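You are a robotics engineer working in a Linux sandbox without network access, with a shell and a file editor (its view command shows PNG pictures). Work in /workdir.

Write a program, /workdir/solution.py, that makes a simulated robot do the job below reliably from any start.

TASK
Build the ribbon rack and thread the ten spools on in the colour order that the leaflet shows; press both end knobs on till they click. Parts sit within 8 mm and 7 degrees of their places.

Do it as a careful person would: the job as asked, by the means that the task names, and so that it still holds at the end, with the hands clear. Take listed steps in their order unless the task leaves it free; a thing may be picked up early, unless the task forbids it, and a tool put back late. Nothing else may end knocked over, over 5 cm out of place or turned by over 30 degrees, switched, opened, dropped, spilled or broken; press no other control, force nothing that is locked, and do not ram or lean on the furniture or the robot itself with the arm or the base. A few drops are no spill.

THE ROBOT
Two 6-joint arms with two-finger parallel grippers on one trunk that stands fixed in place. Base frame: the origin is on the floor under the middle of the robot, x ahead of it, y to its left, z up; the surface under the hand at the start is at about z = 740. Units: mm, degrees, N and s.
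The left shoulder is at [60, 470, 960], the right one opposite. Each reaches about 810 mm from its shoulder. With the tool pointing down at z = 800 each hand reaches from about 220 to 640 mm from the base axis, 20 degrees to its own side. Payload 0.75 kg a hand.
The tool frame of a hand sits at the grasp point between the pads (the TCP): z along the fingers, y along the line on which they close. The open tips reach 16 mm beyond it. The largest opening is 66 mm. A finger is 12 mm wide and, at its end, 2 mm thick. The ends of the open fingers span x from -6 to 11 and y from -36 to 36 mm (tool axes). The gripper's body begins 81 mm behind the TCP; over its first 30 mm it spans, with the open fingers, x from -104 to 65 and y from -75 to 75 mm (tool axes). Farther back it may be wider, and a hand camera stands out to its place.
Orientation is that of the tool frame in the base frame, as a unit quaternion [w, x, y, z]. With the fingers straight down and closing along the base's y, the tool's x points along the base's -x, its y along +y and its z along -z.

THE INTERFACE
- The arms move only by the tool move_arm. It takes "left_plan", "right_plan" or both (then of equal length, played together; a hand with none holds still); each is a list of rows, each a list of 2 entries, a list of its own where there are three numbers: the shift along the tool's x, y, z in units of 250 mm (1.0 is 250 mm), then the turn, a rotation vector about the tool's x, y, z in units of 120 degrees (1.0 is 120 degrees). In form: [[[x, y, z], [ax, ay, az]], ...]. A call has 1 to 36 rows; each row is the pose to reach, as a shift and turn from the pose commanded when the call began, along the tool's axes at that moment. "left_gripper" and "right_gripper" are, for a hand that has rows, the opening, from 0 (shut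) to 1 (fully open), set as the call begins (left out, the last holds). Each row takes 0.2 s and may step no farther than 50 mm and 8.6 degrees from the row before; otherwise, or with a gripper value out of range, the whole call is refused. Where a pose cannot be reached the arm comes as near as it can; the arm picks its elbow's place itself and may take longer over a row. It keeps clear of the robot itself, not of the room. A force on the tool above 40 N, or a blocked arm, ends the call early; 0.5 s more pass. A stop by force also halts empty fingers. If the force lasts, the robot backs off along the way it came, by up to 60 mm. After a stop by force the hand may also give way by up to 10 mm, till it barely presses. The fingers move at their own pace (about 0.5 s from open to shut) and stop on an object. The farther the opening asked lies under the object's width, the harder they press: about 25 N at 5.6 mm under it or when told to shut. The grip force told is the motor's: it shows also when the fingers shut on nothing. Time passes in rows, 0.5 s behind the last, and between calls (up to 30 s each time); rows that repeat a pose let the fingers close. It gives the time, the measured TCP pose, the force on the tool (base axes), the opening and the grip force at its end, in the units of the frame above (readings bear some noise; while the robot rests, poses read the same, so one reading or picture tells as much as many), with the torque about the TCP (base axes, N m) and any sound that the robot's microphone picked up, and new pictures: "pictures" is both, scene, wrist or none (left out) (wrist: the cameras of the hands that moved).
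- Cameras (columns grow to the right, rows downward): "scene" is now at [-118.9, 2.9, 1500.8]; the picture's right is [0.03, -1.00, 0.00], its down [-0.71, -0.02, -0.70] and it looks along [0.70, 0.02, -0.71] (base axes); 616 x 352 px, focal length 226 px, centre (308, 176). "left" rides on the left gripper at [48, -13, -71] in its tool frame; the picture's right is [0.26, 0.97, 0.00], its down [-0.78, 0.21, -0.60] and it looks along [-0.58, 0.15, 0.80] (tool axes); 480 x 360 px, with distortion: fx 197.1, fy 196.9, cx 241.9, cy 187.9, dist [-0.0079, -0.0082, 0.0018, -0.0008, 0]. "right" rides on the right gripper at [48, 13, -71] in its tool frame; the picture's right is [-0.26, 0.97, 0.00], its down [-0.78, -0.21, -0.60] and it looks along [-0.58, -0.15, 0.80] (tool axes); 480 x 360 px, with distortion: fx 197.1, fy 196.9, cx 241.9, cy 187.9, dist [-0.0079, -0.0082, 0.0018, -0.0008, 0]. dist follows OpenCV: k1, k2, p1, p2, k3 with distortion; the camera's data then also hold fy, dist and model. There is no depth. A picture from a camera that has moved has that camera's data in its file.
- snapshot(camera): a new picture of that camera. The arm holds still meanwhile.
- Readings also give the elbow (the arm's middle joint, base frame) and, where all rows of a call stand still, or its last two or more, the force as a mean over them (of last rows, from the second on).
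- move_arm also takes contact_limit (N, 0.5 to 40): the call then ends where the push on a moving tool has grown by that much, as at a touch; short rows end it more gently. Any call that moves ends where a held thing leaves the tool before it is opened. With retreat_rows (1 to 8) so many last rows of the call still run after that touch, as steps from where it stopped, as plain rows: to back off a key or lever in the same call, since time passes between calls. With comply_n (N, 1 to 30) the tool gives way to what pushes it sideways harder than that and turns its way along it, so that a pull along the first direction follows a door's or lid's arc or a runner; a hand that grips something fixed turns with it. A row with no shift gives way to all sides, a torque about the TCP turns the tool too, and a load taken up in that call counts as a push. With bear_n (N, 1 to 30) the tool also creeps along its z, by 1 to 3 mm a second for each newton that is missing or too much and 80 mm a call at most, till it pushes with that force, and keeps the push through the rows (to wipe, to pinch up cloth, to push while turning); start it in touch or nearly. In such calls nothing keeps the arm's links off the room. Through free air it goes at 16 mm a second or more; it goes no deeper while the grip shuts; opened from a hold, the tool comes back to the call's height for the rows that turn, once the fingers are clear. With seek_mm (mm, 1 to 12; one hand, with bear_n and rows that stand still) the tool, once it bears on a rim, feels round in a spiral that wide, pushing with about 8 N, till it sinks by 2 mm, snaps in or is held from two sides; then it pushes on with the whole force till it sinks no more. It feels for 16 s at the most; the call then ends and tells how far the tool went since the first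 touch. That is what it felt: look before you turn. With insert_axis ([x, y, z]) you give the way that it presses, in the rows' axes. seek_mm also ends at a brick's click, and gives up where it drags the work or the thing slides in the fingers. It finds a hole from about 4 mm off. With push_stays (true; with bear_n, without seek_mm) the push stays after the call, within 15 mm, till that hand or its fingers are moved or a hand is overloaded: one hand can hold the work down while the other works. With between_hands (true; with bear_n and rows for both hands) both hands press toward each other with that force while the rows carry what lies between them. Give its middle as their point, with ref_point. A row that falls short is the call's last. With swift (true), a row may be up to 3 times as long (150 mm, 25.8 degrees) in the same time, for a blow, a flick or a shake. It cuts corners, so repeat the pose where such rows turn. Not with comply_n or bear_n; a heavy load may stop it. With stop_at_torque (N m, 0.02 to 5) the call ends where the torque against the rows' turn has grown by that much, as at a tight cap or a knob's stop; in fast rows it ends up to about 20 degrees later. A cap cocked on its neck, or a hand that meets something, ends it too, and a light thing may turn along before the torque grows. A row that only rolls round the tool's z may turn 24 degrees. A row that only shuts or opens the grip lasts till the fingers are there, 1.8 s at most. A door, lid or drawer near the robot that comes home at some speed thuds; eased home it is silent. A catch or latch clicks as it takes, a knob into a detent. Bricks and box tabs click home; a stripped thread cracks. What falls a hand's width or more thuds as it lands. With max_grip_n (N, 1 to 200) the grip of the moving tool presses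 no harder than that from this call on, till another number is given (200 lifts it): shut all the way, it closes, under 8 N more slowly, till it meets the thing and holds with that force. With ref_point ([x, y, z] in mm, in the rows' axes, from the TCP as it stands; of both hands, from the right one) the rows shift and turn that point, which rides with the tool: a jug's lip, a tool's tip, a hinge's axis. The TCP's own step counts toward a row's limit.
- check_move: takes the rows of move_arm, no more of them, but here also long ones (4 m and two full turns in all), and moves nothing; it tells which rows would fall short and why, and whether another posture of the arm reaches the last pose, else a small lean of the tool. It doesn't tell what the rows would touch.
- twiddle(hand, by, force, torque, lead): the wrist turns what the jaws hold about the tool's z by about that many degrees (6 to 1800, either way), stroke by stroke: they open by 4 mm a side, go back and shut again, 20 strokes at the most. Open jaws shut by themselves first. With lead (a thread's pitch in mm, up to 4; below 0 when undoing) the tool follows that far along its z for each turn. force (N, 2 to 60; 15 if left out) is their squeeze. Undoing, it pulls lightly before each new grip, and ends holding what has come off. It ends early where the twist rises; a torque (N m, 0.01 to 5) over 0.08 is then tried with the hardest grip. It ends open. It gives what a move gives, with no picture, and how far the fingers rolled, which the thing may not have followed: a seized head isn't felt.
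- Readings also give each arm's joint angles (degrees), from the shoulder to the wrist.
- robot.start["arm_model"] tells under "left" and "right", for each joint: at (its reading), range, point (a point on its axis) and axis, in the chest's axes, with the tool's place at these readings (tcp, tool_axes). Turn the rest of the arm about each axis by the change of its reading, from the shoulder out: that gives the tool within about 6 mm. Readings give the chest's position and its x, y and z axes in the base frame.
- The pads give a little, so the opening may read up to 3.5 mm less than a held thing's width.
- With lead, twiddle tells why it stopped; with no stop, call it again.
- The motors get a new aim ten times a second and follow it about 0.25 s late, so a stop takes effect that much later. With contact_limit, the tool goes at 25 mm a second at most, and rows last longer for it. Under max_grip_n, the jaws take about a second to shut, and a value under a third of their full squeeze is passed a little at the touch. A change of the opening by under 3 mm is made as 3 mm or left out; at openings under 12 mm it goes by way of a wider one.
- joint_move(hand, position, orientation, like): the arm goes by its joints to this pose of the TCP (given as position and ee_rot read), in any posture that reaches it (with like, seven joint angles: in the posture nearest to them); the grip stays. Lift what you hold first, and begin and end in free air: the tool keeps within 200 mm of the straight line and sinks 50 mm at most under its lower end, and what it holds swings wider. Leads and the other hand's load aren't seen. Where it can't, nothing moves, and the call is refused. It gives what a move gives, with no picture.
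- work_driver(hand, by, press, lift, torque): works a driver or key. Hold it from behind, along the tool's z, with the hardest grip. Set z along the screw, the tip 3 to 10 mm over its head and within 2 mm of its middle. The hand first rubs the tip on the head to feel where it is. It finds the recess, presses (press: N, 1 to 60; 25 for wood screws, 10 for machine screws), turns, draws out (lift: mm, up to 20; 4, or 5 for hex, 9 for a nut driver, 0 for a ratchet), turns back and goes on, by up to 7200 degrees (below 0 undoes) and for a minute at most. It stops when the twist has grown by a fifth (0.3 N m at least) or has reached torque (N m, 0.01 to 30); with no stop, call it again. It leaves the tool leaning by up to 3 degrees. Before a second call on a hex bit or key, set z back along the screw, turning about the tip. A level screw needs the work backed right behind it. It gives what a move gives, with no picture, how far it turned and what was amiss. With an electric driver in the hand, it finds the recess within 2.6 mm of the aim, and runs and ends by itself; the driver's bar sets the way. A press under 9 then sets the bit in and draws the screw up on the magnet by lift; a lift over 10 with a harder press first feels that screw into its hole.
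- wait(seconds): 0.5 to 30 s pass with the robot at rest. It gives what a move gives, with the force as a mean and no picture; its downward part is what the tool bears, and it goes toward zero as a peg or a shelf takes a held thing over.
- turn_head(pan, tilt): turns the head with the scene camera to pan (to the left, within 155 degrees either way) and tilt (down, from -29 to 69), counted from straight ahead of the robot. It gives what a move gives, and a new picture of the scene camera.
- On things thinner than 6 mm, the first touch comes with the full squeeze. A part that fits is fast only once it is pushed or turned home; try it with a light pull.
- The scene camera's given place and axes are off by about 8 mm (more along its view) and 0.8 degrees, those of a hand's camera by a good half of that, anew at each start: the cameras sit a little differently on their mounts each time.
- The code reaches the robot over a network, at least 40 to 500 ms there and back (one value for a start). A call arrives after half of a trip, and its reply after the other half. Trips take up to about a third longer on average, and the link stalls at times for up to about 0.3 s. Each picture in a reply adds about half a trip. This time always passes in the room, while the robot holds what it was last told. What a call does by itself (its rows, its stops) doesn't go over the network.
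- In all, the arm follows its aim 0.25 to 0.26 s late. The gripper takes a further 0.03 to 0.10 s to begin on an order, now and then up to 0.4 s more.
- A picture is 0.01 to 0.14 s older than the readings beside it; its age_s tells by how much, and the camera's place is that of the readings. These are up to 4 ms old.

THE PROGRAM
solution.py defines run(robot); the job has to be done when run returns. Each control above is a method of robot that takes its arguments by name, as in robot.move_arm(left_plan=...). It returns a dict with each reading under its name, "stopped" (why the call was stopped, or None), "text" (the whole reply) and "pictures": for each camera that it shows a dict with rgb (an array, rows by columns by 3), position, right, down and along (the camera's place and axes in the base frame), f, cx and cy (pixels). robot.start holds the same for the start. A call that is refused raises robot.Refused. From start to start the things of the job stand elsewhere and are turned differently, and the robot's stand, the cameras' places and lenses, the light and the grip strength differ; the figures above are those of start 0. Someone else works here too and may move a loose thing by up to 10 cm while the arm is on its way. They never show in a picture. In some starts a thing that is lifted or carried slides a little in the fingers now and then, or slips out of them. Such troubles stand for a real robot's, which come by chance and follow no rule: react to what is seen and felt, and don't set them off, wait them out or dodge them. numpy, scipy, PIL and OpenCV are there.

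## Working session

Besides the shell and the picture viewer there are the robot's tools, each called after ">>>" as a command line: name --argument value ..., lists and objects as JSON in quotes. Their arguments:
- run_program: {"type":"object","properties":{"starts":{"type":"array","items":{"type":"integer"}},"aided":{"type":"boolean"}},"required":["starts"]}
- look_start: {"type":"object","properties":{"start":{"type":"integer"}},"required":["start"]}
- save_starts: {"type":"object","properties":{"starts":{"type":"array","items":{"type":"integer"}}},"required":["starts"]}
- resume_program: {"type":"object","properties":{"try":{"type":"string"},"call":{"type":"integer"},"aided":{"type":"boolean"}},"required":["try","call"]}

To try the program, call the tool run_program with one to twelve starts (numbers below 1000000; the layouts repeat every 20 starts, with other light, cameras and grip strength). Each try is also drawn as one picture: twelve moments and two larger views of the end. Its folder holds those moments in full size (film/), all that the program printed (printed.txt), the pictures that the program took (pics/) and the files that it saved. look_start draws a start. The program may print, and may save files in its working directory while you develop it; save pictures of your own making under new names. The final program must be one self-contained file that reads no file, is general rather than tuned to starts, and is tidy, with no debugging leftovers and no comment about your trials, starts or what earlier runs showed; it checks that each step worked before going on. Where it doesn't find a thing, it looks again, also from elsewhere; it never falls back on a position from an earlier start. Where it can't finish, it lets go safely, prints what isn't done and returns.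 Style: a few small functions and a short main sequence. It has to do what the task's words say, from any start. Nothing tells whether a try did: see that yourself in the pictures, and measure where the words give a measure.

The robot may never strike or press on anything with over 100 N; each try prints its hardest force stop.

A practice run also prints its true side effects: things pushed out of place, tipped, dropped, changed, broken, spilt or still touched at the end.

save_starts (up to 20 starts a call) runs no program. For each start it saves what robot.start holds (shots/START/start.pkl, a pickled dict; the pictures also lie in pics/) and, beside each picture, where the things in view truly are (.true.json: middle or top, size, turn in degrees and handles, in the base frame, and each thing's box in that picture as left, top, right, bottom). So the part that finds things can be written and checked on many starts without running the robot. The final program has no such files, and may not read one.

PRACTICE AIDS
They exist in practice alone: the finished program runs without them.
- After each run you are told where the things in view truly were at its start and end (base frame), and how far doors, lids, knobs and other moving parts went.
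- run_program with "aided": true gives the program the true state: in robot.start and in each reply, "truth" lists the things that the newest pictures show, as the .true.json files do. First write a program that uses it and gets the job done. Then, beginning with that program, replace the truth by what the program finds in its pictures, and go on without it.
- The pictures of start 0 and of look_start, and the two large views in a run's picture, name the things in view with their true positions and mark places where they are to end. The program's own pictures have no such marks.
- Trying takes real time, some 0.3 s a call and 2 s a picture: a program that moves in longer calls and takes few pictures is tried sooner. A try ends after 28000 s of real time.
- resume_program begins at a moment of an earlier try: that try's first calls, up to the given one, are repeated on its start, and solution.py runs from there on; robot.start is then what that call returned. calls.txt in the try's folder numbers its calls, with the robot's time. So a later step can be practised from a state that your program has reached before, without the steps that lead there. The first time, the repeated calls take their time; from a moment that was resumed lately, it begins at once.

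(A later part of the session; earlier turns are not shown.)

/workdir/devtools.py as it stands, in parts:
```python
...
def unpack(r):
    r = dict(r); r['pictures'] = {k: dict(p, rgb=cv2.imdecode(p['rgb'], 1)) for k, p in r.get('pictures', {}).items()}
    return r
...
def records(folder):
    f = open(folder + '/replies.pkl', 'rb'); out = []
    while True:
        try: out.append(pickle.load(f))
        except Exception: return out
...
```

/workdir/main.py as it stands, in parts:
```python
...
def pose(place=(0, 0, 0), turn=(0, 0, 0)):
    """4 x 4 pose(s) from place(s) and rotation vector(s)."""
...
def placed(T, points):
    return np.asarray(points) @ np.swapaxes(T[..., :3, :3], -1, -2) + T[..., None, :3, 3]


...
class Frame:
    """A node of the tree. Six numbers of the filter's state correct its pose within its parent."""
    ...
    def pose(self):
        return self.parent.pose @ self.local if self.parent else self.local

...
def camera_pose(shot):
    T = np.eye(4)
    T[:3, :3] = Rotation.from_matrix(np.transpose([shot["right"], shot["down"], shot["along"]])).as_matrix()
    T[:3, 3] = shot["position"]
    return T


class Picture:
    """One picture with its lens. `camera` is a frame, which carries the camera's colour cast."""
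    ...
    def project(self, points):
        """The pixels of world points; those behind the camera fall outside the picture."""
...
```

View /workdir/runs/030_start0/film.png

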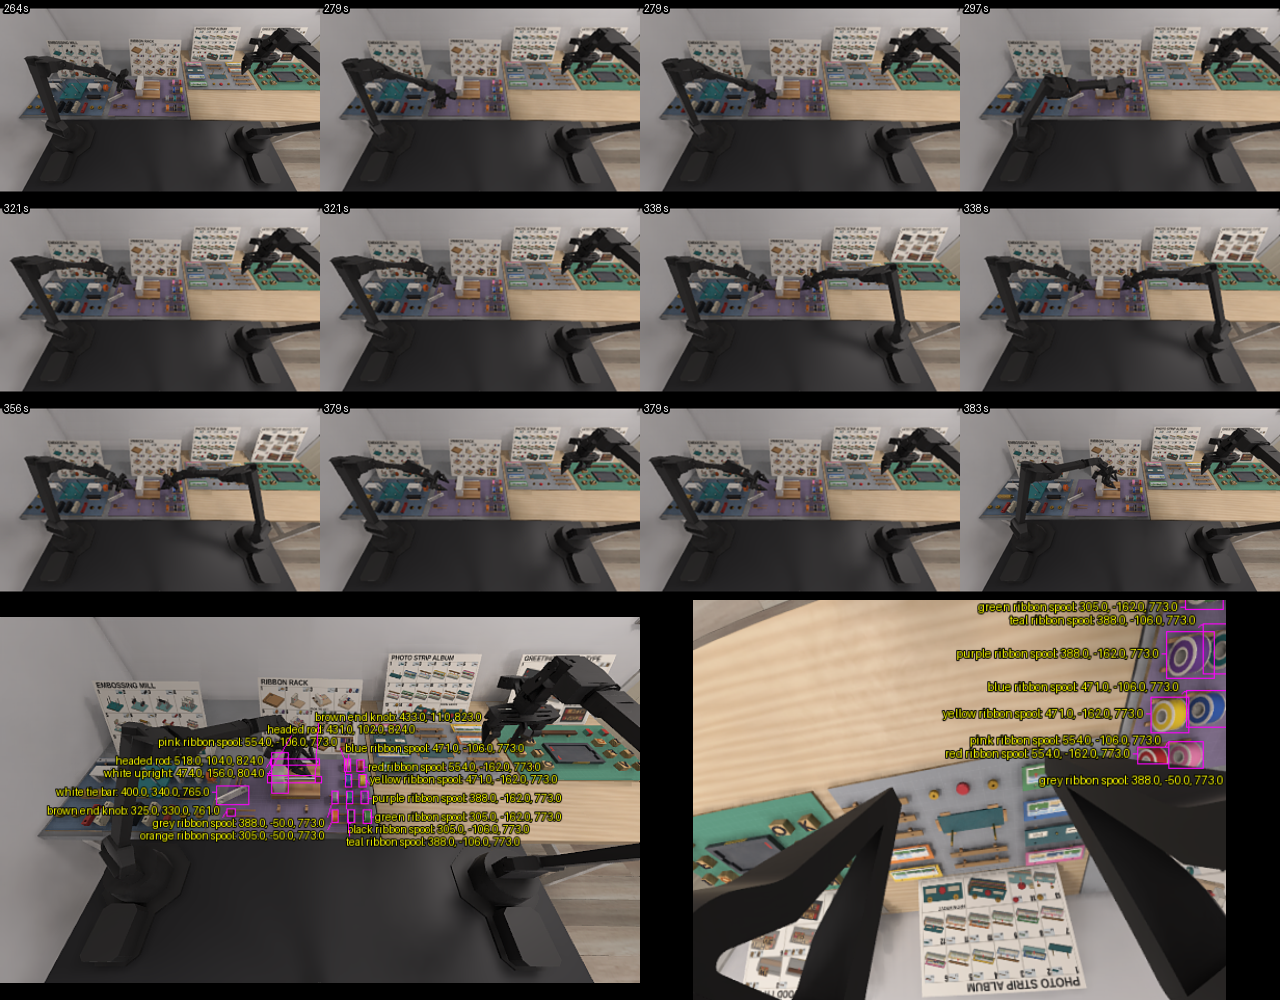

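```bash
cd /workdir && export OMP_NUM_THREADS=1; cat > t36.py <<'EOF'
from devtools import *
import main as m
from main import *
R = records('runs/014_start0'); shot = [unpack(r[2])['pictures']['scene'] for r in R if r[0] == 'turn_head'][0]
p = Picture(shot, Frame('head', None, camera_pose(shot))); K = pose((475.25, 157.85, 749))
im = cv2.resize(p.rgb.astype(np.uint8)[..., ::-1], None, fx=5, fy=5, interpolation=cv2.INTER_CUBIC)
for lean, c in ((10, (0, 255, 0)), (20, (255, 0, 0)), (32, (0, 0, 255))):
    s, h = 297 * np.sin(np.radians(lean)), 297 * np.cos(np.radians(lean))
    q = p.project(placed(K, [(172, -313, -9), (184, 106, -9), (184 + s, 106, h - 9), (172 + s, -313, h - 9)]))
    cv2.polylines(im, [((q + .5) * 5).astype(np.int32)], True, c, 1)
cv2.imwrite('view/a.jpg', im[200:900, 500:2400])
EOF
python t36.py
```

```text
(no output)
```

View /workdir/view/a.jpg

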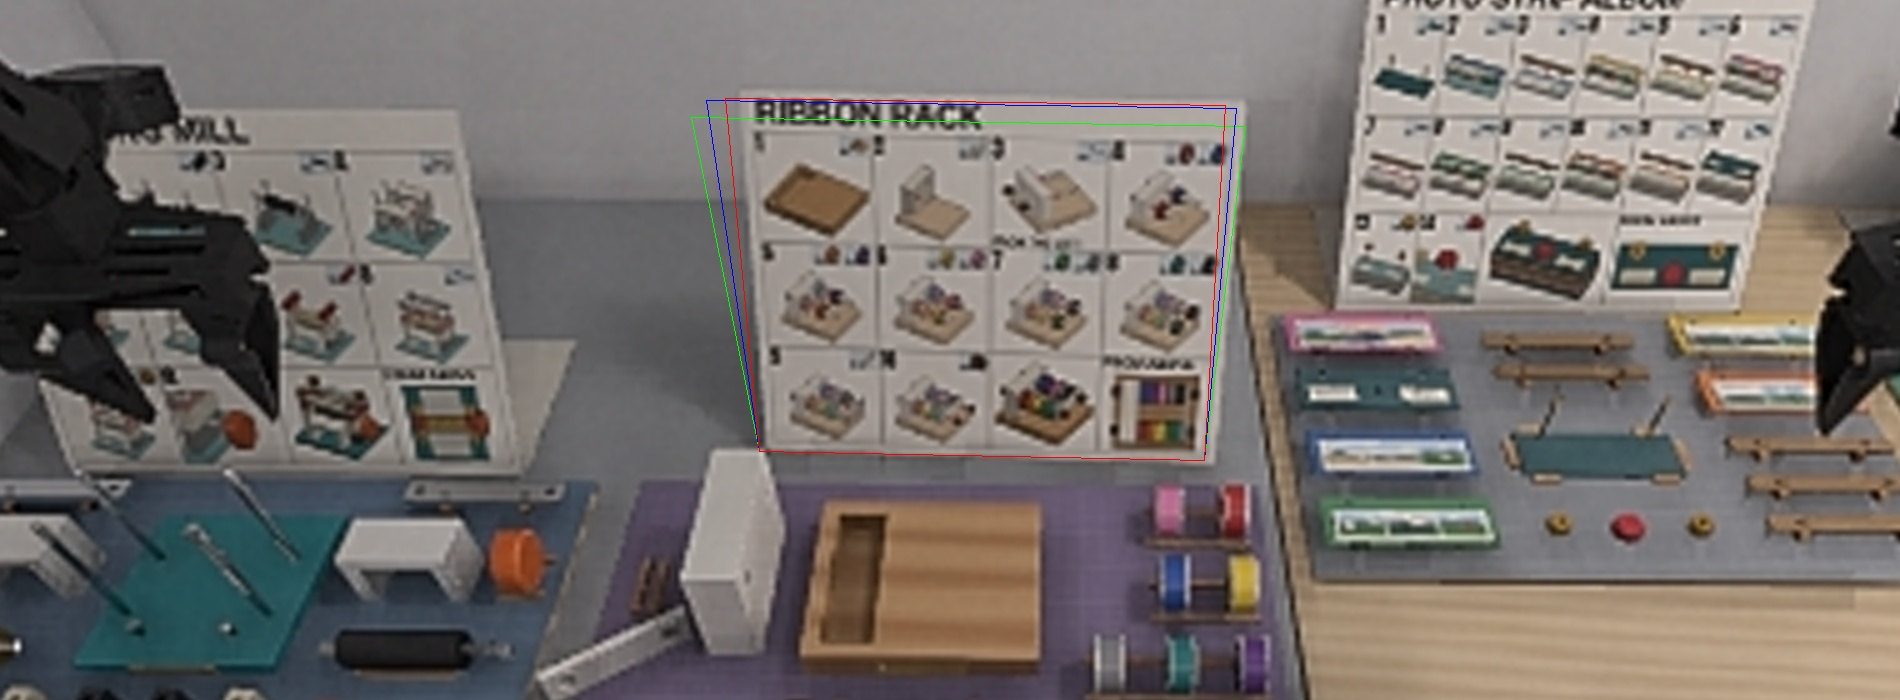

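```bash
cd /workdir && ls && wc -l src/*.py
```

```text
__pycache__
armdata.pkl
ba.pkl
base0.py
build.sh
crop.py
dev.py
dev_knob.py
dev_rods.py
devtools.py
ed.py
fingers.pkl
fsets.pkl
main.py
mock.py
pics
playback.py
plot.py
pnp0.py
poses0.pkl
replay.py
runs
shots
show.sh
solution.py
src
start0
t1.py
t10.py
t11.py
t12.py
t13.py
t14.py
t15.py
t16.py
t17.py
t18.py
t19.py
t2.py
t2.txt
t20.py
t21.py
t22.py
t23.py
t3.py
t30.py
t31.py
t32.py
t33.py
t34.py
t35.py
t36.py
t4.py
t5.py
t6.py
t7.py
t8.py
t9.py
tile.py
tints.py
view
vis0.py
  299 src/a_shapes.py
  105 src/b_belief.py
  310 src/c_vision.py
  237 src/d_arm.py
   96 src/e_parts.py
  245 src/f_bench.py
  172 src/g_handling.py
  326 src/h_fitting.py
   79 src/z_main.py
 1869 total
```

```bash
cd /workdir && cat src/a_shapes.py src/b_belief.py
```

```text
"""Builds the ribbon rack of the leaflet with two arms.

The kit, its parts and both arms form one tree of frames. A Kalman filter fits the edges of their
models to the hand cameras' pictures, which also calibrates the arms. A planner picks hand and grasp
for each part, and each step is checked in new pictures. Units are mm, degrees and N.
"""
import functools
import itertools

import cv2
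import numpy as np
from numpy.linalg import inv, norm, solve
from scipy.linalg import block_diag
from scipy.spatial import ConvexHull
from scipy.spatial.transform import Rotation

# ---------------------------------------------------------------- poses

X, Y, Z = np.eye(3)


def pose(place=(0, 0, 0), turn=(0, 0, 0)):
    """4 x 4 pose(s) from place(s) and rotation vector(s)."""
    place, turn = np.broadcast_arrays(np.asarray(place, float), np.asarray(turn, float))
    T = np.zeros(place.shape[:-1] + (4, 4))
    matrices = Rotation.from_rotvec(np.radians(turn).reshape(-1, 3)).as_matrix()
    T[..., :3, :3] = matrices.reshape(place.shape + (3,))
    T[..., :3, 3] = place
    T[..., 3, 3] = 1
    return T


def stepped(steps):
    """Pose(s) from shift and turn in one vector."""
    return pose(steps[..., :3], steps[..., 3:])


def turned(axis, angles):
    return pose(turn=np.multiply.outer(angles, axis))


def placed(T, points):
    return np.asarray(points) @ np.swapaxes(T[..., :3, :3], -1, -2) + T[..., None, :3, 3]


def gap(A, B):
    """Shift and turn from B to A, along the axes of B."""
    D = inv(B) @ A
    return np.r_[D[:3, 3], Rotation.from_matrix(D[:3, :3]).as_rotvec(degrees=True)]


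def unit(v):
    return v / np.maximum(norm(v, axis=-1, keepdims=True), 1e-9)


def angle(a, b):
    return np.degrees(np.arccos(np.clip(np.sum(unit(a) * unit(b), -1), -1, 1)))


def twists(T):
    """The world twists (6 x 6, mm and rad) of unit shifts and turns along a frame's own axes."""
    R, spin = T[:3, :3], np.radians(T[:3, :3])
    return np.block([[R, np.cross(T[:3, 3], spin.T).T], [np.zeros((3, 3)), spin]])


# ---------------------------------------------------------------- shapes

# Each paint: mean and spread of log(red / green), log(blue / green) and log brightness.
PAINTS = {
    "any": (0, 0, 0, 9, 9, 9),
    "mat": (.09, .22, 0, .03, .05, .45),
    "wood": (.22, -.29, .1, .06, .09, .55),
    "slot": (.27, -.32, -.3, .06, .09, .5),
    "white": (.02, -.02, .4, .04, .05, .45),
    "hole": (.03, -.03, -.5, .2, .2, .8),
    "steel": (.01, .02, .35, .05, .07, .6),
    "brown": (.28, -.16, -.5, .07, .09, .45),
    "bore": (.28, -.1, -2.1, .15, .15, .6),
    "card": (.03, -.02, .4, .07, .08, .6),
    "hand": (0, 0, -1, .1, .1, .6),
    "red": (.95, .03, -.3, .28, .1, .55),
    "orange": (.54, -.68, 0, .12, .25, .55),
    "yellow": (.13, -.95, .15, .07, .3, .6),
    "green": (-.58, -.53, -.1, .17, .16, .55),
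    "teal": (-.75, .04, -.1, .25, .06, .55),
    "blue": (-.38, .55, -.1, .16, .14, .55),
    "purple": (.38, .64, -.1, .12, .15, .55),
    "pink": (.49, .28, .3, .11, .07, .55),
    "grey": (-.02, .04, .2, .045, .05, .45),
    "black": (0, .04, -.75, .06, .07, .45),
}
PAINT = {name: k for k, name in enumerate(PAINTS)}
PAINT_MEAN, PAINT_SPREAD = np.hsplit(np.array(list(PAINTS.values()), float), 2)


class Shape:
    def __init__(self, paint, corners):
        self.paint, self.corners = PAINT[paint], np.array(corners, float)
        self.middle = (self.corners.min(0) + self.corners.max(0)) / 2
        self.bound = norm(self.corners - self.middle, axis=1).max()


class Block(Shape):
    """A convex polyhedron. Its edges carry a sample every `pitch` mm, or none."""

    def __init__(self, paint, corners, pitch=4):
        super().__init__(paint, corners)
        hull = ConvexHull(self.corners)
        self.planes = np.unique(hull.equations.round(6), axis=0)
        self.points, self.tangents = np.zeros((2, 0, 3))
        for face, others in enumerate(hull.neighbors if pitch else []):
            for k, other in enumerate(others):
                if face < other and hull.equations[face, :3] @ hull.equations[other, :3] < .95:
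                    a, b = self.corners[np.delete(hull.simplices[face], k)]
                    count = int(norm(b - a) / pitch) + 1
                    along = (np.arange(count)[:, None] + .5) / count
                    self.points = np.vstack([self.points, a + along * (b - a)])
                    self.tangents = np.vstack([self.tangents, [unit(b - a)] * count])

    def edges(self, eye):
        return self.points, self.tangents

    def hit(self, eye, rays):
        """How far each ray goes to this shape, and which face it meets."""
        slope = rays @ self.planes[:, :3].T + 1e-12
        reach = -(self.planes[:, :3] @ eye + self.planes[:, 3]) / slope
        entries = np.where(slope < 0, reach, -np.inf)
        enter, leave = entries.max(1), np.where(slope > 0, reach, np.inf).min(1)
        return np.where((enter > 0) & (enter < leave), enter, np.inf), entries.argmax(1)

    def distance(self, points):
        return (points @ self.planes[:, :3].T + self.planes[:, 3]).max(-1)


class Drum(Shape):
    """A cylinder whose axis runs along y."""

    def __init__(self, paint, radius, ends, x=0., z=0.):
        self.radius, self.ends, self.axis = radius, ends, np.array([x, 0, z])
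        ring = turned(Y, np.linspace(0, 360, int(12 + radius), endpoint=False))[:, :3, 0]
        super().__init__(paint, np.vstack([self.axis + radius * ring + y * Y for y in ends]))
        self.tangents = np.tile(np.cross(ring, Y), (2, 1))
        self.stations = np.linspace(*ends, int((ends[1] - ends[0]) / 3) + 2)[1:-1, None] * Y

    def edges(self, eye):
        out = (eye - self.axis) * (1, 0, 1)
        lean = min(self.radius / norm(out), 1)
        sides = [unit(out) * lean + np.cross(unit(out), Y) * s * np.sqrt(1 - lean ** 2) for s in (1, -1)]
        points = np.vstack([self.corners] + [self.axis + self.radius * s + self.stations for s in sides])
        return points, np.vstack([self.tangents, np.tile(Y, (2 * len(self.stations), 1))])

    def hit(self, eye, rays):
        flat, start = rays[:, ::2], (eye - self.axis)[::2]
        square = (flat ** 2).sum(1) + 1e-12
        middle = -(flat @ start) / square
        half = middle ** 2 - (start @ start - self.radius ** 2) / square
        chord = np.sqrt(np.maximum(half, 0))
        caps = np.sort((np.array(self.ends) - eye[1]) / (rays[:, 1:2] + 1e-12), 1)
        enter, leave = np.maximum(middle - chord, caps[:, 0]), np.minimum(middle + chord, caps[:, 1])
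        return np.where((half > 0) & (enter > 0) & (enter < leave), enter, np.inf), enter == caps[:, 0]

    def distance(self, points):
        out = norm((points - self.axis)[..., ::2], axis=-1) - self.radius
        return np.maximum(out, np.maximum(self.ends[0] - points[..., 1], points[..., 1] - self.ends[1]))


def box(paint, x, y, z, pitch=4):
    return Block(paint, list(itertools.product(x, y, z)), pitch)


def around(middle, half):
    return middle - half, middle + half


def loft(paint, sections, pitch=None):
    """A block through rectangles, each given as (z, x range, y range)."""
    return Block(paint, [(x, y, z) for z, xs, ys in sections for x in xs for y in ys], pitch)


# ---------------------------------------------------------------- the kit

# The kit's frame lies on the mat under the middle of the slot; y runs along the rods to their heads.
TABLE_HEIGHT, MAT_THICKNESS = 740, 9
MAT = (-224.8, 134.2), (-351, 212.6)
BASE, BASE_TOP = ((-83.8, 83.8), (-152.9, 34.8)), 27.4
SLOT, SLOT_FLOOR = (around(0, 70.55), around(0, 21.35)), 6.5
SPOOL_RAILS = {-170: (-337, -189.2), -87: (-337, -189.2), -4: (-337, -245), 79: (-337, -245)}
ROD_RESTS = [(x, y) for x in (-133.4, -189.4) for y in (-104.2, -1)]
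HOLES, HOLE_HEIGHT, UPRIGHT_HALF = (-43, 43), 69.2, 21
ROD_LENGTH, HEAD_LENGTH, SPOOL_WIDTH, TIE_HALF, KNOB_HALF, KNOB_BORE = 169.7, 19, 20, 3.8, 10, 14

# The leaflet's colours, from the upright outward: on the near rod and on the far rod.
COLOUR_ORDER = [("red", "blue"), ("orange", "purple"), ("yellow", "pink"), ("green", "grey"), ("teal", "black")]

# Where the kit's rails hold each part, which is where it is looked for first.
SPOOL_HOMES = {"green": (-170, -319), "black": (-170, -263), "orange": (-170, -207), "purple": (-87, -319),
               "teal": (-87, -263), "grey": (-87, -207), "yellow": (-4, -319), "blue": (-4, -263),
               "red": (79, -319), "pink": (79, -263)}
ROD_HOMES = [(-133.4, 21.3, 18), (-189.4, 21.3, 18)]
KNOB_HOMES = [(-150.2, 109.2, 11.9), (-150.2, 172.2, 11.9)]
UPRIGHT_HOME, TIE_HOME = (4.8, 93.2, 0), (4.8, 176, 16)


def kit_shapes():
    shapes = [box("mat", *MAT, (-.1, 0), 6)]
    for side in (1, -1):
        shapes += [box("wood", around(x + side * 18.6, 2.9), y, (0, 5.2)) for x, y in SPOOL_RAILS.items()]
        shapes += [box("wood", around(x + side * 8.85, 3.45), around(y, 4.8), (0, 17.8)) for x, y in ROD_RESTS]
        shapes += [box("wood", around(KNOB_HOMES[0][0] + side * 12.55, 2.85), (86, 195.6), (0, 4)),
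                   box("wood", around(TIE_HOME[0], 25), around(TIE_HOME[1] + side * 7.55, 2.95), (0, 7.9))]
    return shapes


def room_shapes():
    """What the hands keep clear of besides the kit: the table, the leaflets and the kits next to this one."""
    return [box("any", (-260, 400), (-900, 700), (-60, -MAT_THICKNESS), None),
            loft("any", [(-9, (158, 260), (-900, 700)), (215, (200, 260), (-900, 700))]),
            box("any", (-180, 160), (290, 700), (-9, 50), None), box("any", (-180, 160), (-900, -420), (-9, 30), None)]


def within(points, ranges):
    return np.all([(low < points[:, k]) & (points[:, k] < high) for k, (low, high) in enumerate(ranges)], axis=0)


def base_shapes():
    return [box("wood", *BASE, (0, BASE_TOP)), box("slot", *SLOT, around(BASE_TOP, .02))]


def upright_shapes():
    return [box("white", around(0, 69.9), around(0, 20.9), (0, 96.9))] + [
        Drum("hole", 6.2, around(0, 20.92), x, HOLE_HEIGHT) for x in HOLES]


def tie_shapes():
    return [box("white", around(0, 60), around(0, 3.8), around(0, 15.9))] + [
        Drum("hole", 7.3, around(0, 3.82), x) for x in HOLES]


def rod_shapes():
    return [Drum("steel", 5.5, (-167.7, 0)), Drum("brown", 11.9, (0, 16.8)), Drum("brown", 9.6, (16.8, 19))]


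def knob_shapes():
    return [Drum("brown", 11.9, (-7.9, 9.8)), Drum("brown", 9.6, (-10.3, -7.9)), Drum("bore", 7, (7, 9.82))]


def spool_shapes(colour):
    return [Drum(colour, 22.7, around(0, 8.5)), Drum("card", 24, (-10.1, -8.5)), Drum("card", 24, (8.5, 10.1)),
            Drum(colour, 19.9, around(0, 10.12)), Drum("card", 12, around(0, 10.14)),
            Drum("hole", 8.8, around(0, 10.16))]


# A finger's cross-sections in the tool frame, with y counted outward from its pad.
FINGER = [(16, (-3, 7), (0, 2)), (-20, (-15, 16), (3.7, 17)), (-55, (-29, 28), (7.7, 25)), (-81, (-25, 25), (8.5, 25))]


@functools.cache
def hand_shapes(opening):
    shapes = [box("hand", (-36, 22), around(0, 75), (-110, -81), None),
              box("hand", (-38, 30), around(0, 30), (-225, -110), None),
              box("hand", (-115, -58), around(0, 22), (-148, -88), None),
              box("hand", (40, 66), around(0, 30), (-100, -76), None)]
    for side in (1, -1):
        sections = [(z, x, side * np.add(y, opening / 2)) for z, x, y in FINGER]
        shapes += [loft("hand", sections[:2]), loft("hand", sections[1:])]
    return shapes


def cast(shapes, eye, rays):
    """For each unit ray: how far it goes to the nearest shape, the paint there and a number for the face."""
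    reach, paint, face = np.full(len(rays), np.inf), np.zeros(len(rays), int), np.zeros(len(rays), int)
    for shape in shapes:
        toward = shape.middle - eye
        clear = toward @ toward - shape.bound ** 2
        near = np.flatnonzero(rays @ toward > (np.sqrt(clear) if clear > 0 else -np.inf))
        if len(near):
            length, side = shape.hit(eye, rays[near])
            first = length < reach[near]
            near = near[first]
            reach[near], paint[near], face[near] = length[first], shape.paint, side[first]
    return reach, paint, face


def skin(shapes, pitch):
    """Points on the outside of some shapes, the way that each faces and its paint."""
    corners = np.vstack([shape.corners for shape in shapes])
    low, size = corners.min(0), np.ptp(corners, axis=0)
    counts = np.maximum(np.round(size / pitch), 2)
    grid = np.array(list(itertools.product(*[(np.arange(n) + .5) / n for n in counts]))) * size + low
    found = []
    for axis, side in itertools.product(range(3), (1, -1)):
        outward = side * np.eye(3)[axis]
        eye = low + size / 2 + 1e5 * outward
        rays = unit(grid[grid[:, axis] == grid[0, axis]] - eye)
        reach, paint, _ = cast(shapes, eye, rays)
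        met = np.isfinite(reach)
        area = np.prod(np.delete(size / counts, axis))
        found.append((eye + rays[met] * reach[met, None], np.tile(area * outward, (met.sum(), 1)), paint[met]))
    return [np.concatenate(column) for column in zip(*found)]


# ---------------------------------------------------------------- what is believed

class Frame:
    """A node of the tree. Six numbers of the filter's state correct its pose within its parent."""

    def __init__(self, name, parent, local=np.eye(4), shapes=()):
        self.name, self.parent, self.local, self.shapes = name, parent, local, shapes

    @property
    def pose(self):
        return self.parent.pose @ self.local if self.parent else self.local

    def twists(self):
        return twists(self.pose)

    def correct(self, step):
        self.local = self.local @ stepped(step)

    def rides_on(self, other):
        return self is other or self.parent is not None and self.parent.rides_on(other)

    def distance(self, points):
        """How far world points lie outside this frame's shapes."""
        points = placed(inv(self.pose), points)
        return np.min([shape.distance(points) for shape in self.shapes], axis=0)


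def spread(mm, degrees):
    return np.r_[np.broadcast_to(mm, 3), np.broadcast_to(degrees, 3)].astype(float)


class Belief:
    """All frames and the covariance of their errors."""

    def __init__(self):
        self.frames, self.cov = [], np.zeros((0, 0))

    def add(self, frame, doubt):
        self.frames.append(frame)
        self.cov = block_diag(self.cov, np.diag(np.square(doubt)))
        return frame

    def span(self, frame):
        start = 6 * self.frames.index(frame)
        return slice(start, start + 6)

    def jacobian(self, frame):
        """The world twist of a frame for each number of the state."""
        J = np.zeros((6, len(self.cov)))
        while frame:
            J[:, self.span(frame)] = frame.twists()
            frame = frame.parent
        return J

    def relative(self, frame, other):
        """The same as seen from another frame, as shifts and turns along the first one's axes."""
        return solve(twists(frame.pose), self.jacobian(frame) - self.jacobian(other))

    def correct(self, step):
        for frame, part in zip(self.frames, step.reshape(-1, 6)):
            if part.any():
                frame.correct(part)

    def save(self):
        return [dict(vars(frame)) for frame in self.frames]

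    def restore(self, saved):
        for frame, values in zip(self.frames, saved):
            vars(frame).update(values)

    def loosen(self, frame, doubt, keep=1., axes=None):
        """Adds doubt about a frame, along its own axes or others, after scaling down the doubt that there was."""
        span = self.span(frame)
        self.cov[span] *= keep
        self.cov[:, span] *= keep
        steps = doubt * (np.eye(6) if axes is None else solve(twists(frame.pose), twists(axes)))
        self.cov[span, span] += steps @ steps.T

    def attach(self, frame, parent):
        """Lets a frame ride on another parent from now on."""
        change = np.eye(len(self.cov))
        change[self.span(frame)] = self.relative(frame, parent)
        self.cov = change @ self.cov @ change.T
        frame.local, frame.parent = inv(parent.pose) @ frame.pose, parent

    def put(self, frame, T, doubt):
        frame.local = inv(frame.parent.pose) @ T if frame.parent else T
        self.loosen(frame, doubt, keep=0)

    def bodies(self):
        return [frame for frame in self.frames if frame.shapes]


def render(bodies, eye, rays):
    """Casts rays at several bodies: reach, paint and face of what each meets first."""
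    nearest = cast([], eye, rays)
    for k, body in enumerate(bodies):
        T = body.pose
        reach, paint, face = cast(body.shapes, (eye - T[:3, 3]) @ T[:3, :3], rays @ T[:3, :3])
        first = reach < nearest[0]
        for whole, part in zip(nearest, (reach, paint, face + 100 * k)):
            whole[first] = part[first]
    return nearest
```

```bash
cd /workdir && cat src/c_vision.py
```

```text
# ---------------------------------------------------------------- pictures

def tint(rgb):
    """Colours as log(red / green), log(blue / green) and log brightness."""
    level = np.log(rgb + 6)
    return np.stack([level[..., 0] - level[..., 1], level[..., 2] - level[..., 1], level.mean(-1)], -1)


def likeness(tints, paint):
    """How well tints suit a paint, from 0 to 1. Darkness counts less, since it may be shade."""
    off = (tints - PAINT_MEAN[paint]) / PAINT_SPREAD[paint]
    off[..., 2] *= np.where(off[..., 2] < 0, .6, 1)
    return np.exp(-(off ** 2).sum(-1) / 3)


def camera_pose(shot):
    T = np.eye(4)
    T[:3, :3] = Rotation.from_matrix(np.transpose([shot["right"], shot["down"], shot["along"]])).as_matrix()
    T[:3, 3] = shot["position"]
    return T


class Picture:
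    """One picture with its lens. `camera` is a frame, which carries the camera's colour cast."""
    STEP = 3

    def __init__(self, shot, camera):
        self.camera, self.rgb = camera, shot["rgb"].astype(np.float32)
        self.size = np.array(self.rgb.shape[1::-1])
        self.focal = np.array([shot["f"], shot.get("fy", shot["f"])])
        self.centre = np.array([shot["cx"], shot["cy"]]) - .5
        self.dist = np.array(shot.get("dist", np.zeros(5)), float)
        self.pose, self.cast = camera.pose, getattr(camera, "cast", None)
        if self.cast is None:
            tints = self.coarse()[1].reshape(-1, 3)
            self.cast = np.median(tints[tints[:, 2] > np.median(tints[:, 2]) - .3], axis=0) - (.02, -.02, .25)

    def project(self, points):
        """The pixels of world points; those behind the camera fall outside the picture."""
        seen = (points - self.pose[:3, 3]) @ self.pose[:3, :3]
        x, y = np.moveaxis(np.clip(seen[..., :2] / np.maximum(seen[..., 2:], 1e-6), -2, 2), -1, 0)
        k1, k2, p1, p2, k3 = self.dist
        r = np.minimum(x * x + y * y, 3)
        radial = 1 + r * (k1 + r * (k2 + r * k3))
        return self.centre + self.focal * np.stack([x * radial + 2 * p1 * x * y + p2 * (r + 2 * x * x),
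                                                    y * radial + 2 * p2 * x * y + p1 * (r + 2 * y * y)], -1)

    def inside(self, pixels, border=3):
        return ((pixels > border) & (pixels < self.size - 1 - border)).all(-1)

    def colours(self, pixels):
        if not pixels.size:
            return np.zeros(pixels.shape[:2] + (3,))
        return cv2.remap(self.rgb, pixels.astype(np.float32), None, cv2.INTER_LINEAR,
                         borderMode=cv2.BORDER_REPLICATE)

    def coarse(self):
        """A thinned grid of pixels: their rays in the world and their tints."""
        pixels = np.stack(np.meshgrid(*[np.arange(1., n, self.STEP) for n in self.size]), -1)
        flat = cv2.undistortPoints(((pixels - self.centre) / self.focal).reshape(-1, 1, 2), np.eye(3), self.dist)
        rays = unit(np.c_[flat[:, 0], np.ones(len(flat))]) @ self.pose[:3, :3].T
        return rays, tint(cv2.blur(self.rgb, (self.STEP, self.STEP))[1::self.STEP, 1::self.STEP])

    def balance(self, bodies):
        """Takes the colour cast from the mat, where enough of it shows."""
        rays, tints = self.coarse()
        paint = render(bodies, self.pose[:3, 3], rays[::7])[1]
        mat = tints.reshape(-1, 3)[::7][paint == PAINT["mat"]]
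        if len(mat) > 30:
            self.cast = np.median(mat, axis=0) - PAINT_MEAN[PAINT["mat"]]


class Evidence:
    """What a picture says for poses of one body: colours that nothing else explains, and outlines."""

    def __init__(self, picture, body, others):
        self.picture, self.body, picture.pose = picture, body, picture.camera.pose
        rays, tints = picture.coarse()
        tints = tints - picture.cast
        depth, paint, _ = (a.reshape(tints.shape[:2]) for a in render(others, picture.pose[:3, 3], rays))
        explained = np.where(paint == PAINT["any"], .3, likeness(tints, paint))
        self.depth, self.gain = depth, np.zeros((len(PAINTS),) + depth.shape)
        for own in np.unique(body.skin[2]):
            self.gain[own] = cv2.GaussianBlur(likeness(tints, own) - explained, (0, 0), .6)
        smooth = cv2.GaussianBlur(np.log(picture.rgb + 20), (0, 0), .8)
        slope = cv2.Sobel(smooth, -1, 1, 0) + 1j * cv2.Sobel(smooth, -1, 0, 1)
        grain = (slope ** 2).sum(-1) / ((abs(slope) ** 2).sum(-1) + .05)
        self.grain = cv2.GaussianBlur(grain.real, (0, 0), 1) + 1j * cv2.GaussianBlur(grain.imag, (0, 0), 1)

    def sample(self, points):
        """Pixels of points, their cells in the thinned grid, and whether they are in sight."""
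        exact = self.picture.project(points)
        pixels = np.clip(exact, 0, self.picture.size - 2)
        cells = tuple(np.moveaxis((pixels[..., ::-1] + .5) // Picture.STEP, -1, 0).astype(int))
        near = norm(points - self.picture.pose[:3, 3], axis=-1) < self.depth[cells] + 10
        return pixels, cells, near & self.picture.inside(exact)

    def colour(self, poses, every=1):
        """The gain in colour and the area in sight, both as shares of the area that faces the camera."""
        points, normals, paints = (column[::every] for column in self.body.skin)
        points = placed(poses, points)
        area = np.maximum(np.sum((self.picture.pose[:3, 3] - points) @ poses[:, :3, :3] * normals, -1), 0)
        area /= area.sum(-1, keepdims=True) + 1e-9
        _, cells, seen = self.sample(points)
        return (area * seen * self.gain[(paints,) + cells]).sum(-1), (area * seen).sum(-1)

    def outline(self, poses, every=1):
        """How well the picture's edges run along those of the body, from -1 to 1."""
        eye = placed(inv(poses[0]), self.picture.pose[None, :3, 3])[0]
        points, tangents = (np.vstack(a) for a in zip(*[shape.edges(eye) for shape in self.body.model]))
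        some = np.linspace(0, len(points) - 1, 140 // every).astype(int)
        pixels, _, seen = self.sample(placed(poses, points[some]))
        run = unit(self.picture.project(placed(poses, points[some] + tangents[some] / 10)) - pixels) @ (1, 1j)
        grain = self.grain[tuple(np.moveaxis(pixels[..., ::-1] + .5, -1, 0).astype(int))]
        return (-(grain * run.conj() ** 2).real * seen).mean(-1)


def merit(evidences, poses, every=1):
    """What several pictures say for each pose, by the part of the body that they show."""
    total, sight = 0, .7
    for evidence in evidences:
        gain, seen = evidence.colour(poses, every)
        total, sight = total + gain + evidence.outline(poses, every), sight + seen
    return total / sight


def climb(score, cov, count=200, rounds=9):
    """The step that scores best within a Gaussian doubt, by the cross-entropy method."""
    random = np.random.default_rng(0)
    values, vectors = np.linalg.eigh(cov)
    scale = vectors * np.sqrt(np.maximum(values, 0))
    mean, shape = np.zeros(len(cov)), 1.5 * np.eye(len(cov))
    for _ in range(rounds):
        draws = random.multivariate_normal(mean, shape, count)
        best = draws[np.argsort(.002 * (draws ** 2).sum(1) - score(draws @ scale.T))[:count // 8]]
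        mean, shape = best.mean(0), .8 * np.cov(best.T) + .2 * shape
    return scale @ mean


# ---------------------------------------------------------------- fitting edges

class Edges:
    """The samples of model edges that a picture should show, and the picture's edge beside each."""
    CREASED, WEIGHTS = [PAINT["white"], PAINT["wood"]], (2, 2, .35)

    def __init__(self, picture, bodies, wanted):
        self.picture, self.wanted, eye = picture, wanted, picture.pose[:3, 3]
        found = []
        for k, body in enumerate(wanted):
            T = body.pose
            points, tangents = (np.vstack(a) for a in zip(*[s.edges((eye - T[:3, 3]) @ T[:3, :3]) for s in body.shapes]))
            found.append((np.full(len(points), k), points, placed(T, points), tangents @ T[:3, :3].T))
        owner, local, points, tangents = (np.concatenate(column) for column in zip(*found))
        rays = unit(points - eye)
        across = np.cross(rays, tangents)
        keep = picture.inside(picture.project(points), 5) & (norm(across, axis=1) > .12)
        owner, local, points, rays, across = owner[keep], local[keep], points[keep], rays[keep], unit(across[keep])
        beside = unit(rays + np.array([-1.4, -.15, .15, 1.4])[:, None, None] * across / picture.focal[0])
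        reach, paint, face = (a.reshape(4, -1) for a in render(bodies, eye, beside.reshape(-1, 3)))
        keep = (reach[1:3].max(0) > norm(points - eye, axis=1) - .6) & (paint != PAINT["hand"]).all(0)
        hands = [body for body in bodies if body.shapes[0].paint == PAINT["hand"]]
        for side in (-6, 6):
            keep &= np.isinf(render(hands, eye, unit(rays + side * across / picture.focal[0]))[0])
        keep &= (paint[0] == paint[1]) & (paint[2] == paint[3])
        contrast = norm((PAINT_MEAN[paint[0]] - PAINT_MEAN[paint[3]]) * self.WEIGHTS, axis=1) > .15
        keep &= np.where(paint[0] == paint[3], (face[0] != face[3]) & np.isin(paint[0], self.CREASED),
                         contrast | (paint[0] * paint[3] == PAINT["any"]))
        self.outward = np.sign(np.minimum(reach[3, keep], 1e4) - np.minimum(reach[0, keep], 1e4)) * (paint[0] != paint[3])[keep]
        self.owner, self.local, self.paints = owner[keep], local[keep], paint[::3, keep, None]
        self.pixels = picture.project(points[keep])
        run = unit(picture.project(points[keep] + np.cross(across[keep], rays[keep]) / 10) - self.pixels)
        self.normals = run[:, ::-1] * (-1, 1)

    def match(self, reach):
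        """Looks up to `reach` pixels to each side of each sample for an edge between the right colours."""
        offsets = np.arange(-21, 22) / 2
        line = self.pixels[:, None] + offsets[:, None] * self.normals[:, None]
        run = self.normals[:, None, ::-1] * (1, -1)
        rgb = np.mean([self.picture.colours(line + k * run) for k in (-.8, 0, .8)], axis=0)
        tints, offsets = tint(rgb) - self.picture.cast, offsets[4:-4]
        steep = norm(rgb[:, 6:-2] - rgb[:, 2:-6], axis=2)
        before, after = self.paints
        change = tints[:, 8:] - tints[:, :-8]
        due = unit((PAINT_MEAN[after] - PAINT_MEAN[before]) * self.WEIGHTS)
        known = (before != after) & (before * after != 0)
        fit = np.where(known, np.maximum((unit(change * self.WEIGHTS) * due).sum(2), 0), 1)
        fit *= np.tanh(norm(change * (2, 2, 1), axis=2) / .4) * np.exp(-.5 * (offsets / reach[:, None]) ** 2)
        fit *= (.25 + likeness(tints[:, :-8], before)) * (.25 + likeness(tints[:, 8:], after))
        peaks = (steep[:, 1:-1] >= steep[:, :-2]) & (steep[:, 1:-1] > np.maximum(steep[:, 2:], 6))
        fit = fit[:, 1:-1] * peaks * (abs(offsets[1:-1]) <= reach[:, None])
        rows, best = np.arange(len(fit)), fit.argmax(1)
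        left, top, right = (steep[rows, best + k] for k in range(3))
        shift = offsets[best + 1] + np.clip(.25 * (left - right) / np.minimum(left - 2 * top + right, -1e-6), -1, 1)
        self.found = self.pixels + shift[:, None] * self.normals
        self.weights = np.where(fit[rows, best] > .08, np.minimum(fit[rows, best], 1), 0)

    def linear(self, k, body):
        """For one body's samples: which they are, their pixels per world twist, and how far off each lies."""
        own = np.flatnonzero(self.owner == k)
        points = placed(body.pose, self.local[own])
        pixels = self.picture.project(points + np.vstack([np.zeros(3), .01 * np.eye(3)])[:, None])
        slope = 100 * ((pixels[1:] - pixels[0]) * self.normals[own]).sum(-1).T
        return own, np.c_[slope, np.cross(points, slope)], ((self.found[own] - pixels[0]) * self.normals[own]).sum(1)


class Fit:
    """One update of the filter by one picture. `agreement` tells for each body how many of its edge
    samples were due in the picture and which share of them was found."""

    def __init__(self, belief, picture):
        self.belief, self.picture, self.before = belief, picture, belief.save()
        self.state, self.cov, self.agreement = np.zeros(len(belief.cov)), belief.cov.copy(), {}

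    def move(self, state):
        self.belief.restore(self.before)
        self.belief.correct(state)
        self.state, self.picture.pose = state, self.picture.camera.pose

    def doubt(self, body):
        """How many pixels the body may lie from where it is drawn."""
        points = placed(body.pose, body.skin[0][::5])
        points = points[self.picture.inside(self.picture.project(points), -20)]
        J = self.belief.jacobian(body) - self.belief.jacobian(self.picture.camera)
        moves = np.dstack([np.zeros((len(points), 1, 1)) + np.eye(3), np.cross(points[:, None], np.eye(3))])
        mm = np.sqrt(np.einsum("nij,jk,nik->n", moves, J @ self.cov @ J.T, moves))
        pixels = mm / norm(points - self.picture.pose[:3, 3], axis=1) * self.picture.focal[0]
        return np.median(pixels) if len(points) else 0

    def search(self, body):
        """Brings a body near its place in the picture, from wherever the doubt allows."""
        others = [other for other in self.belief.bodies() if not other.rides_on(body)]
        evidence = Evidence(self.picture, body, others)
        J = self.belief.relative(body, self.picture.camera)
        cov = J @ self.cov @ J.T
        step = climb(lambda steps: merit([evidence], body.pose @ stepped(steps)), cov)
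        self.move(self.state + self.cov @ J.T @ solve(cov + 1e-6 * np.eye(6), step))

    def solve(self, edges, scale, ignored=()):
        """One Gauss-Newton step toward the matched edges."""
        prior = self.belief.cov
        information, pull = np.zeros_like(prior), np.zeros(len(prior))
        camera = self.belief.jacobian(self.picture.camera)
        for k, body in enumerate(edges.wanted):
            own, rows, miss = edges.linear(k, body)
            weights = edges.weights[own] / (1 + (miss / scale[own]) ** 2) ** 1.5
            if body not in ignored:
                self.agreement[body] = len(own), np.sum((weights > 0) & (abs(miss) < 1)) / max(len(own), 1)
            if len(own) > 5 and body not in ignored:
                weights *= 4 / (1 + weights.sum() / 50)
                J = self.belief.jacobian(body) - camera
                swell = weights * edges.outward[own]  # blur may widen or narrow the whole outline
                weighted = rows.T * weights - np.outer(rows.T @ swell, swell) / (swell @ edges.outward[own] + 10)
                information += J.T @ weighted @ rows @ J
                pull += J.T @ weighted @ miss
        cov = solve(np.eye(len(prior)) + prior @ information, prior)
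        self.cov = (cov + cov.T) / 2
        self.move(self.cov @ (pull + information @ self.state))

    def refine(self, wanted):
        """Fits some bodies by their edges. Those that the picture doesn't bear out are left as they were."""
        doubts = np.clip([2.5 * self.doubt(body) for body in wanted], 3, 8)
        for share in (1, .6, .3):
            edges = Edges(self.picture, self.belief.bodies(), wanted)
            reach = np.maximum(share * doubts, 2)[edges.owner]
            edges.match(reach)
            for sharpness in (2, 3, 4):
                self.solve(edges, reach / sharpness)
        self.solve(edges, reach / 3, [body for body in wanted if self.agreement[body][1] < .4])

    def run(self, kit, parts):
        """Works out the update and leaves the belief as it was."""
        if self.doubt(kit) > 4:
            self.search(kit)
            self.picture.balance(self.belief.bodies())
            self.refine([kit, parts[0]])
        for part in parts:
            if self.doubt(part) > 5:
                self.search(part)
        self.refine([kit] + parts)
        self.judge()
        self.result = self.state
        self.move(0 * self.state)
        return self

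    def apply(self):
        self.move(self.result)
        self.belief.cov = self.cov
        return self

    def tally(self, part):
        """How many samples were due, and how many were found, on a part and on all that rides on it."""
        return sum(np.array([count, count * share]) for body, (count, share) in self.agreement.items() if body.rides_on(part))

    def judge(self):
        """Sorts the bodies that should show clearly into those that are there and those that are not."""
        bodies = self.belief.bodies()
        rays, tints = self.picture.coarse()
        _, paint, face = render(bodies, self.picture.pose[:3, 3], rays)
        alike = likeness(tints.reshape(-1, 3) - self.picture.cast, paint)
        self.present, self.absent, self.colour = set(), set(), {}
        for body, (count, share) in self.agreement.items():
            cells = (face // 100 == bodies.index(body)) & (paint != PAINT["any"])
            if count >= 15 and cells.sum() >= 10:
                self.colour[body] = colour = alike[cells].mean()
                if share >= .4 and colour > .35:
                    self.present.add(body)
                elif share < .3 or colour < .25:
                    self.absent.add(body)
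```

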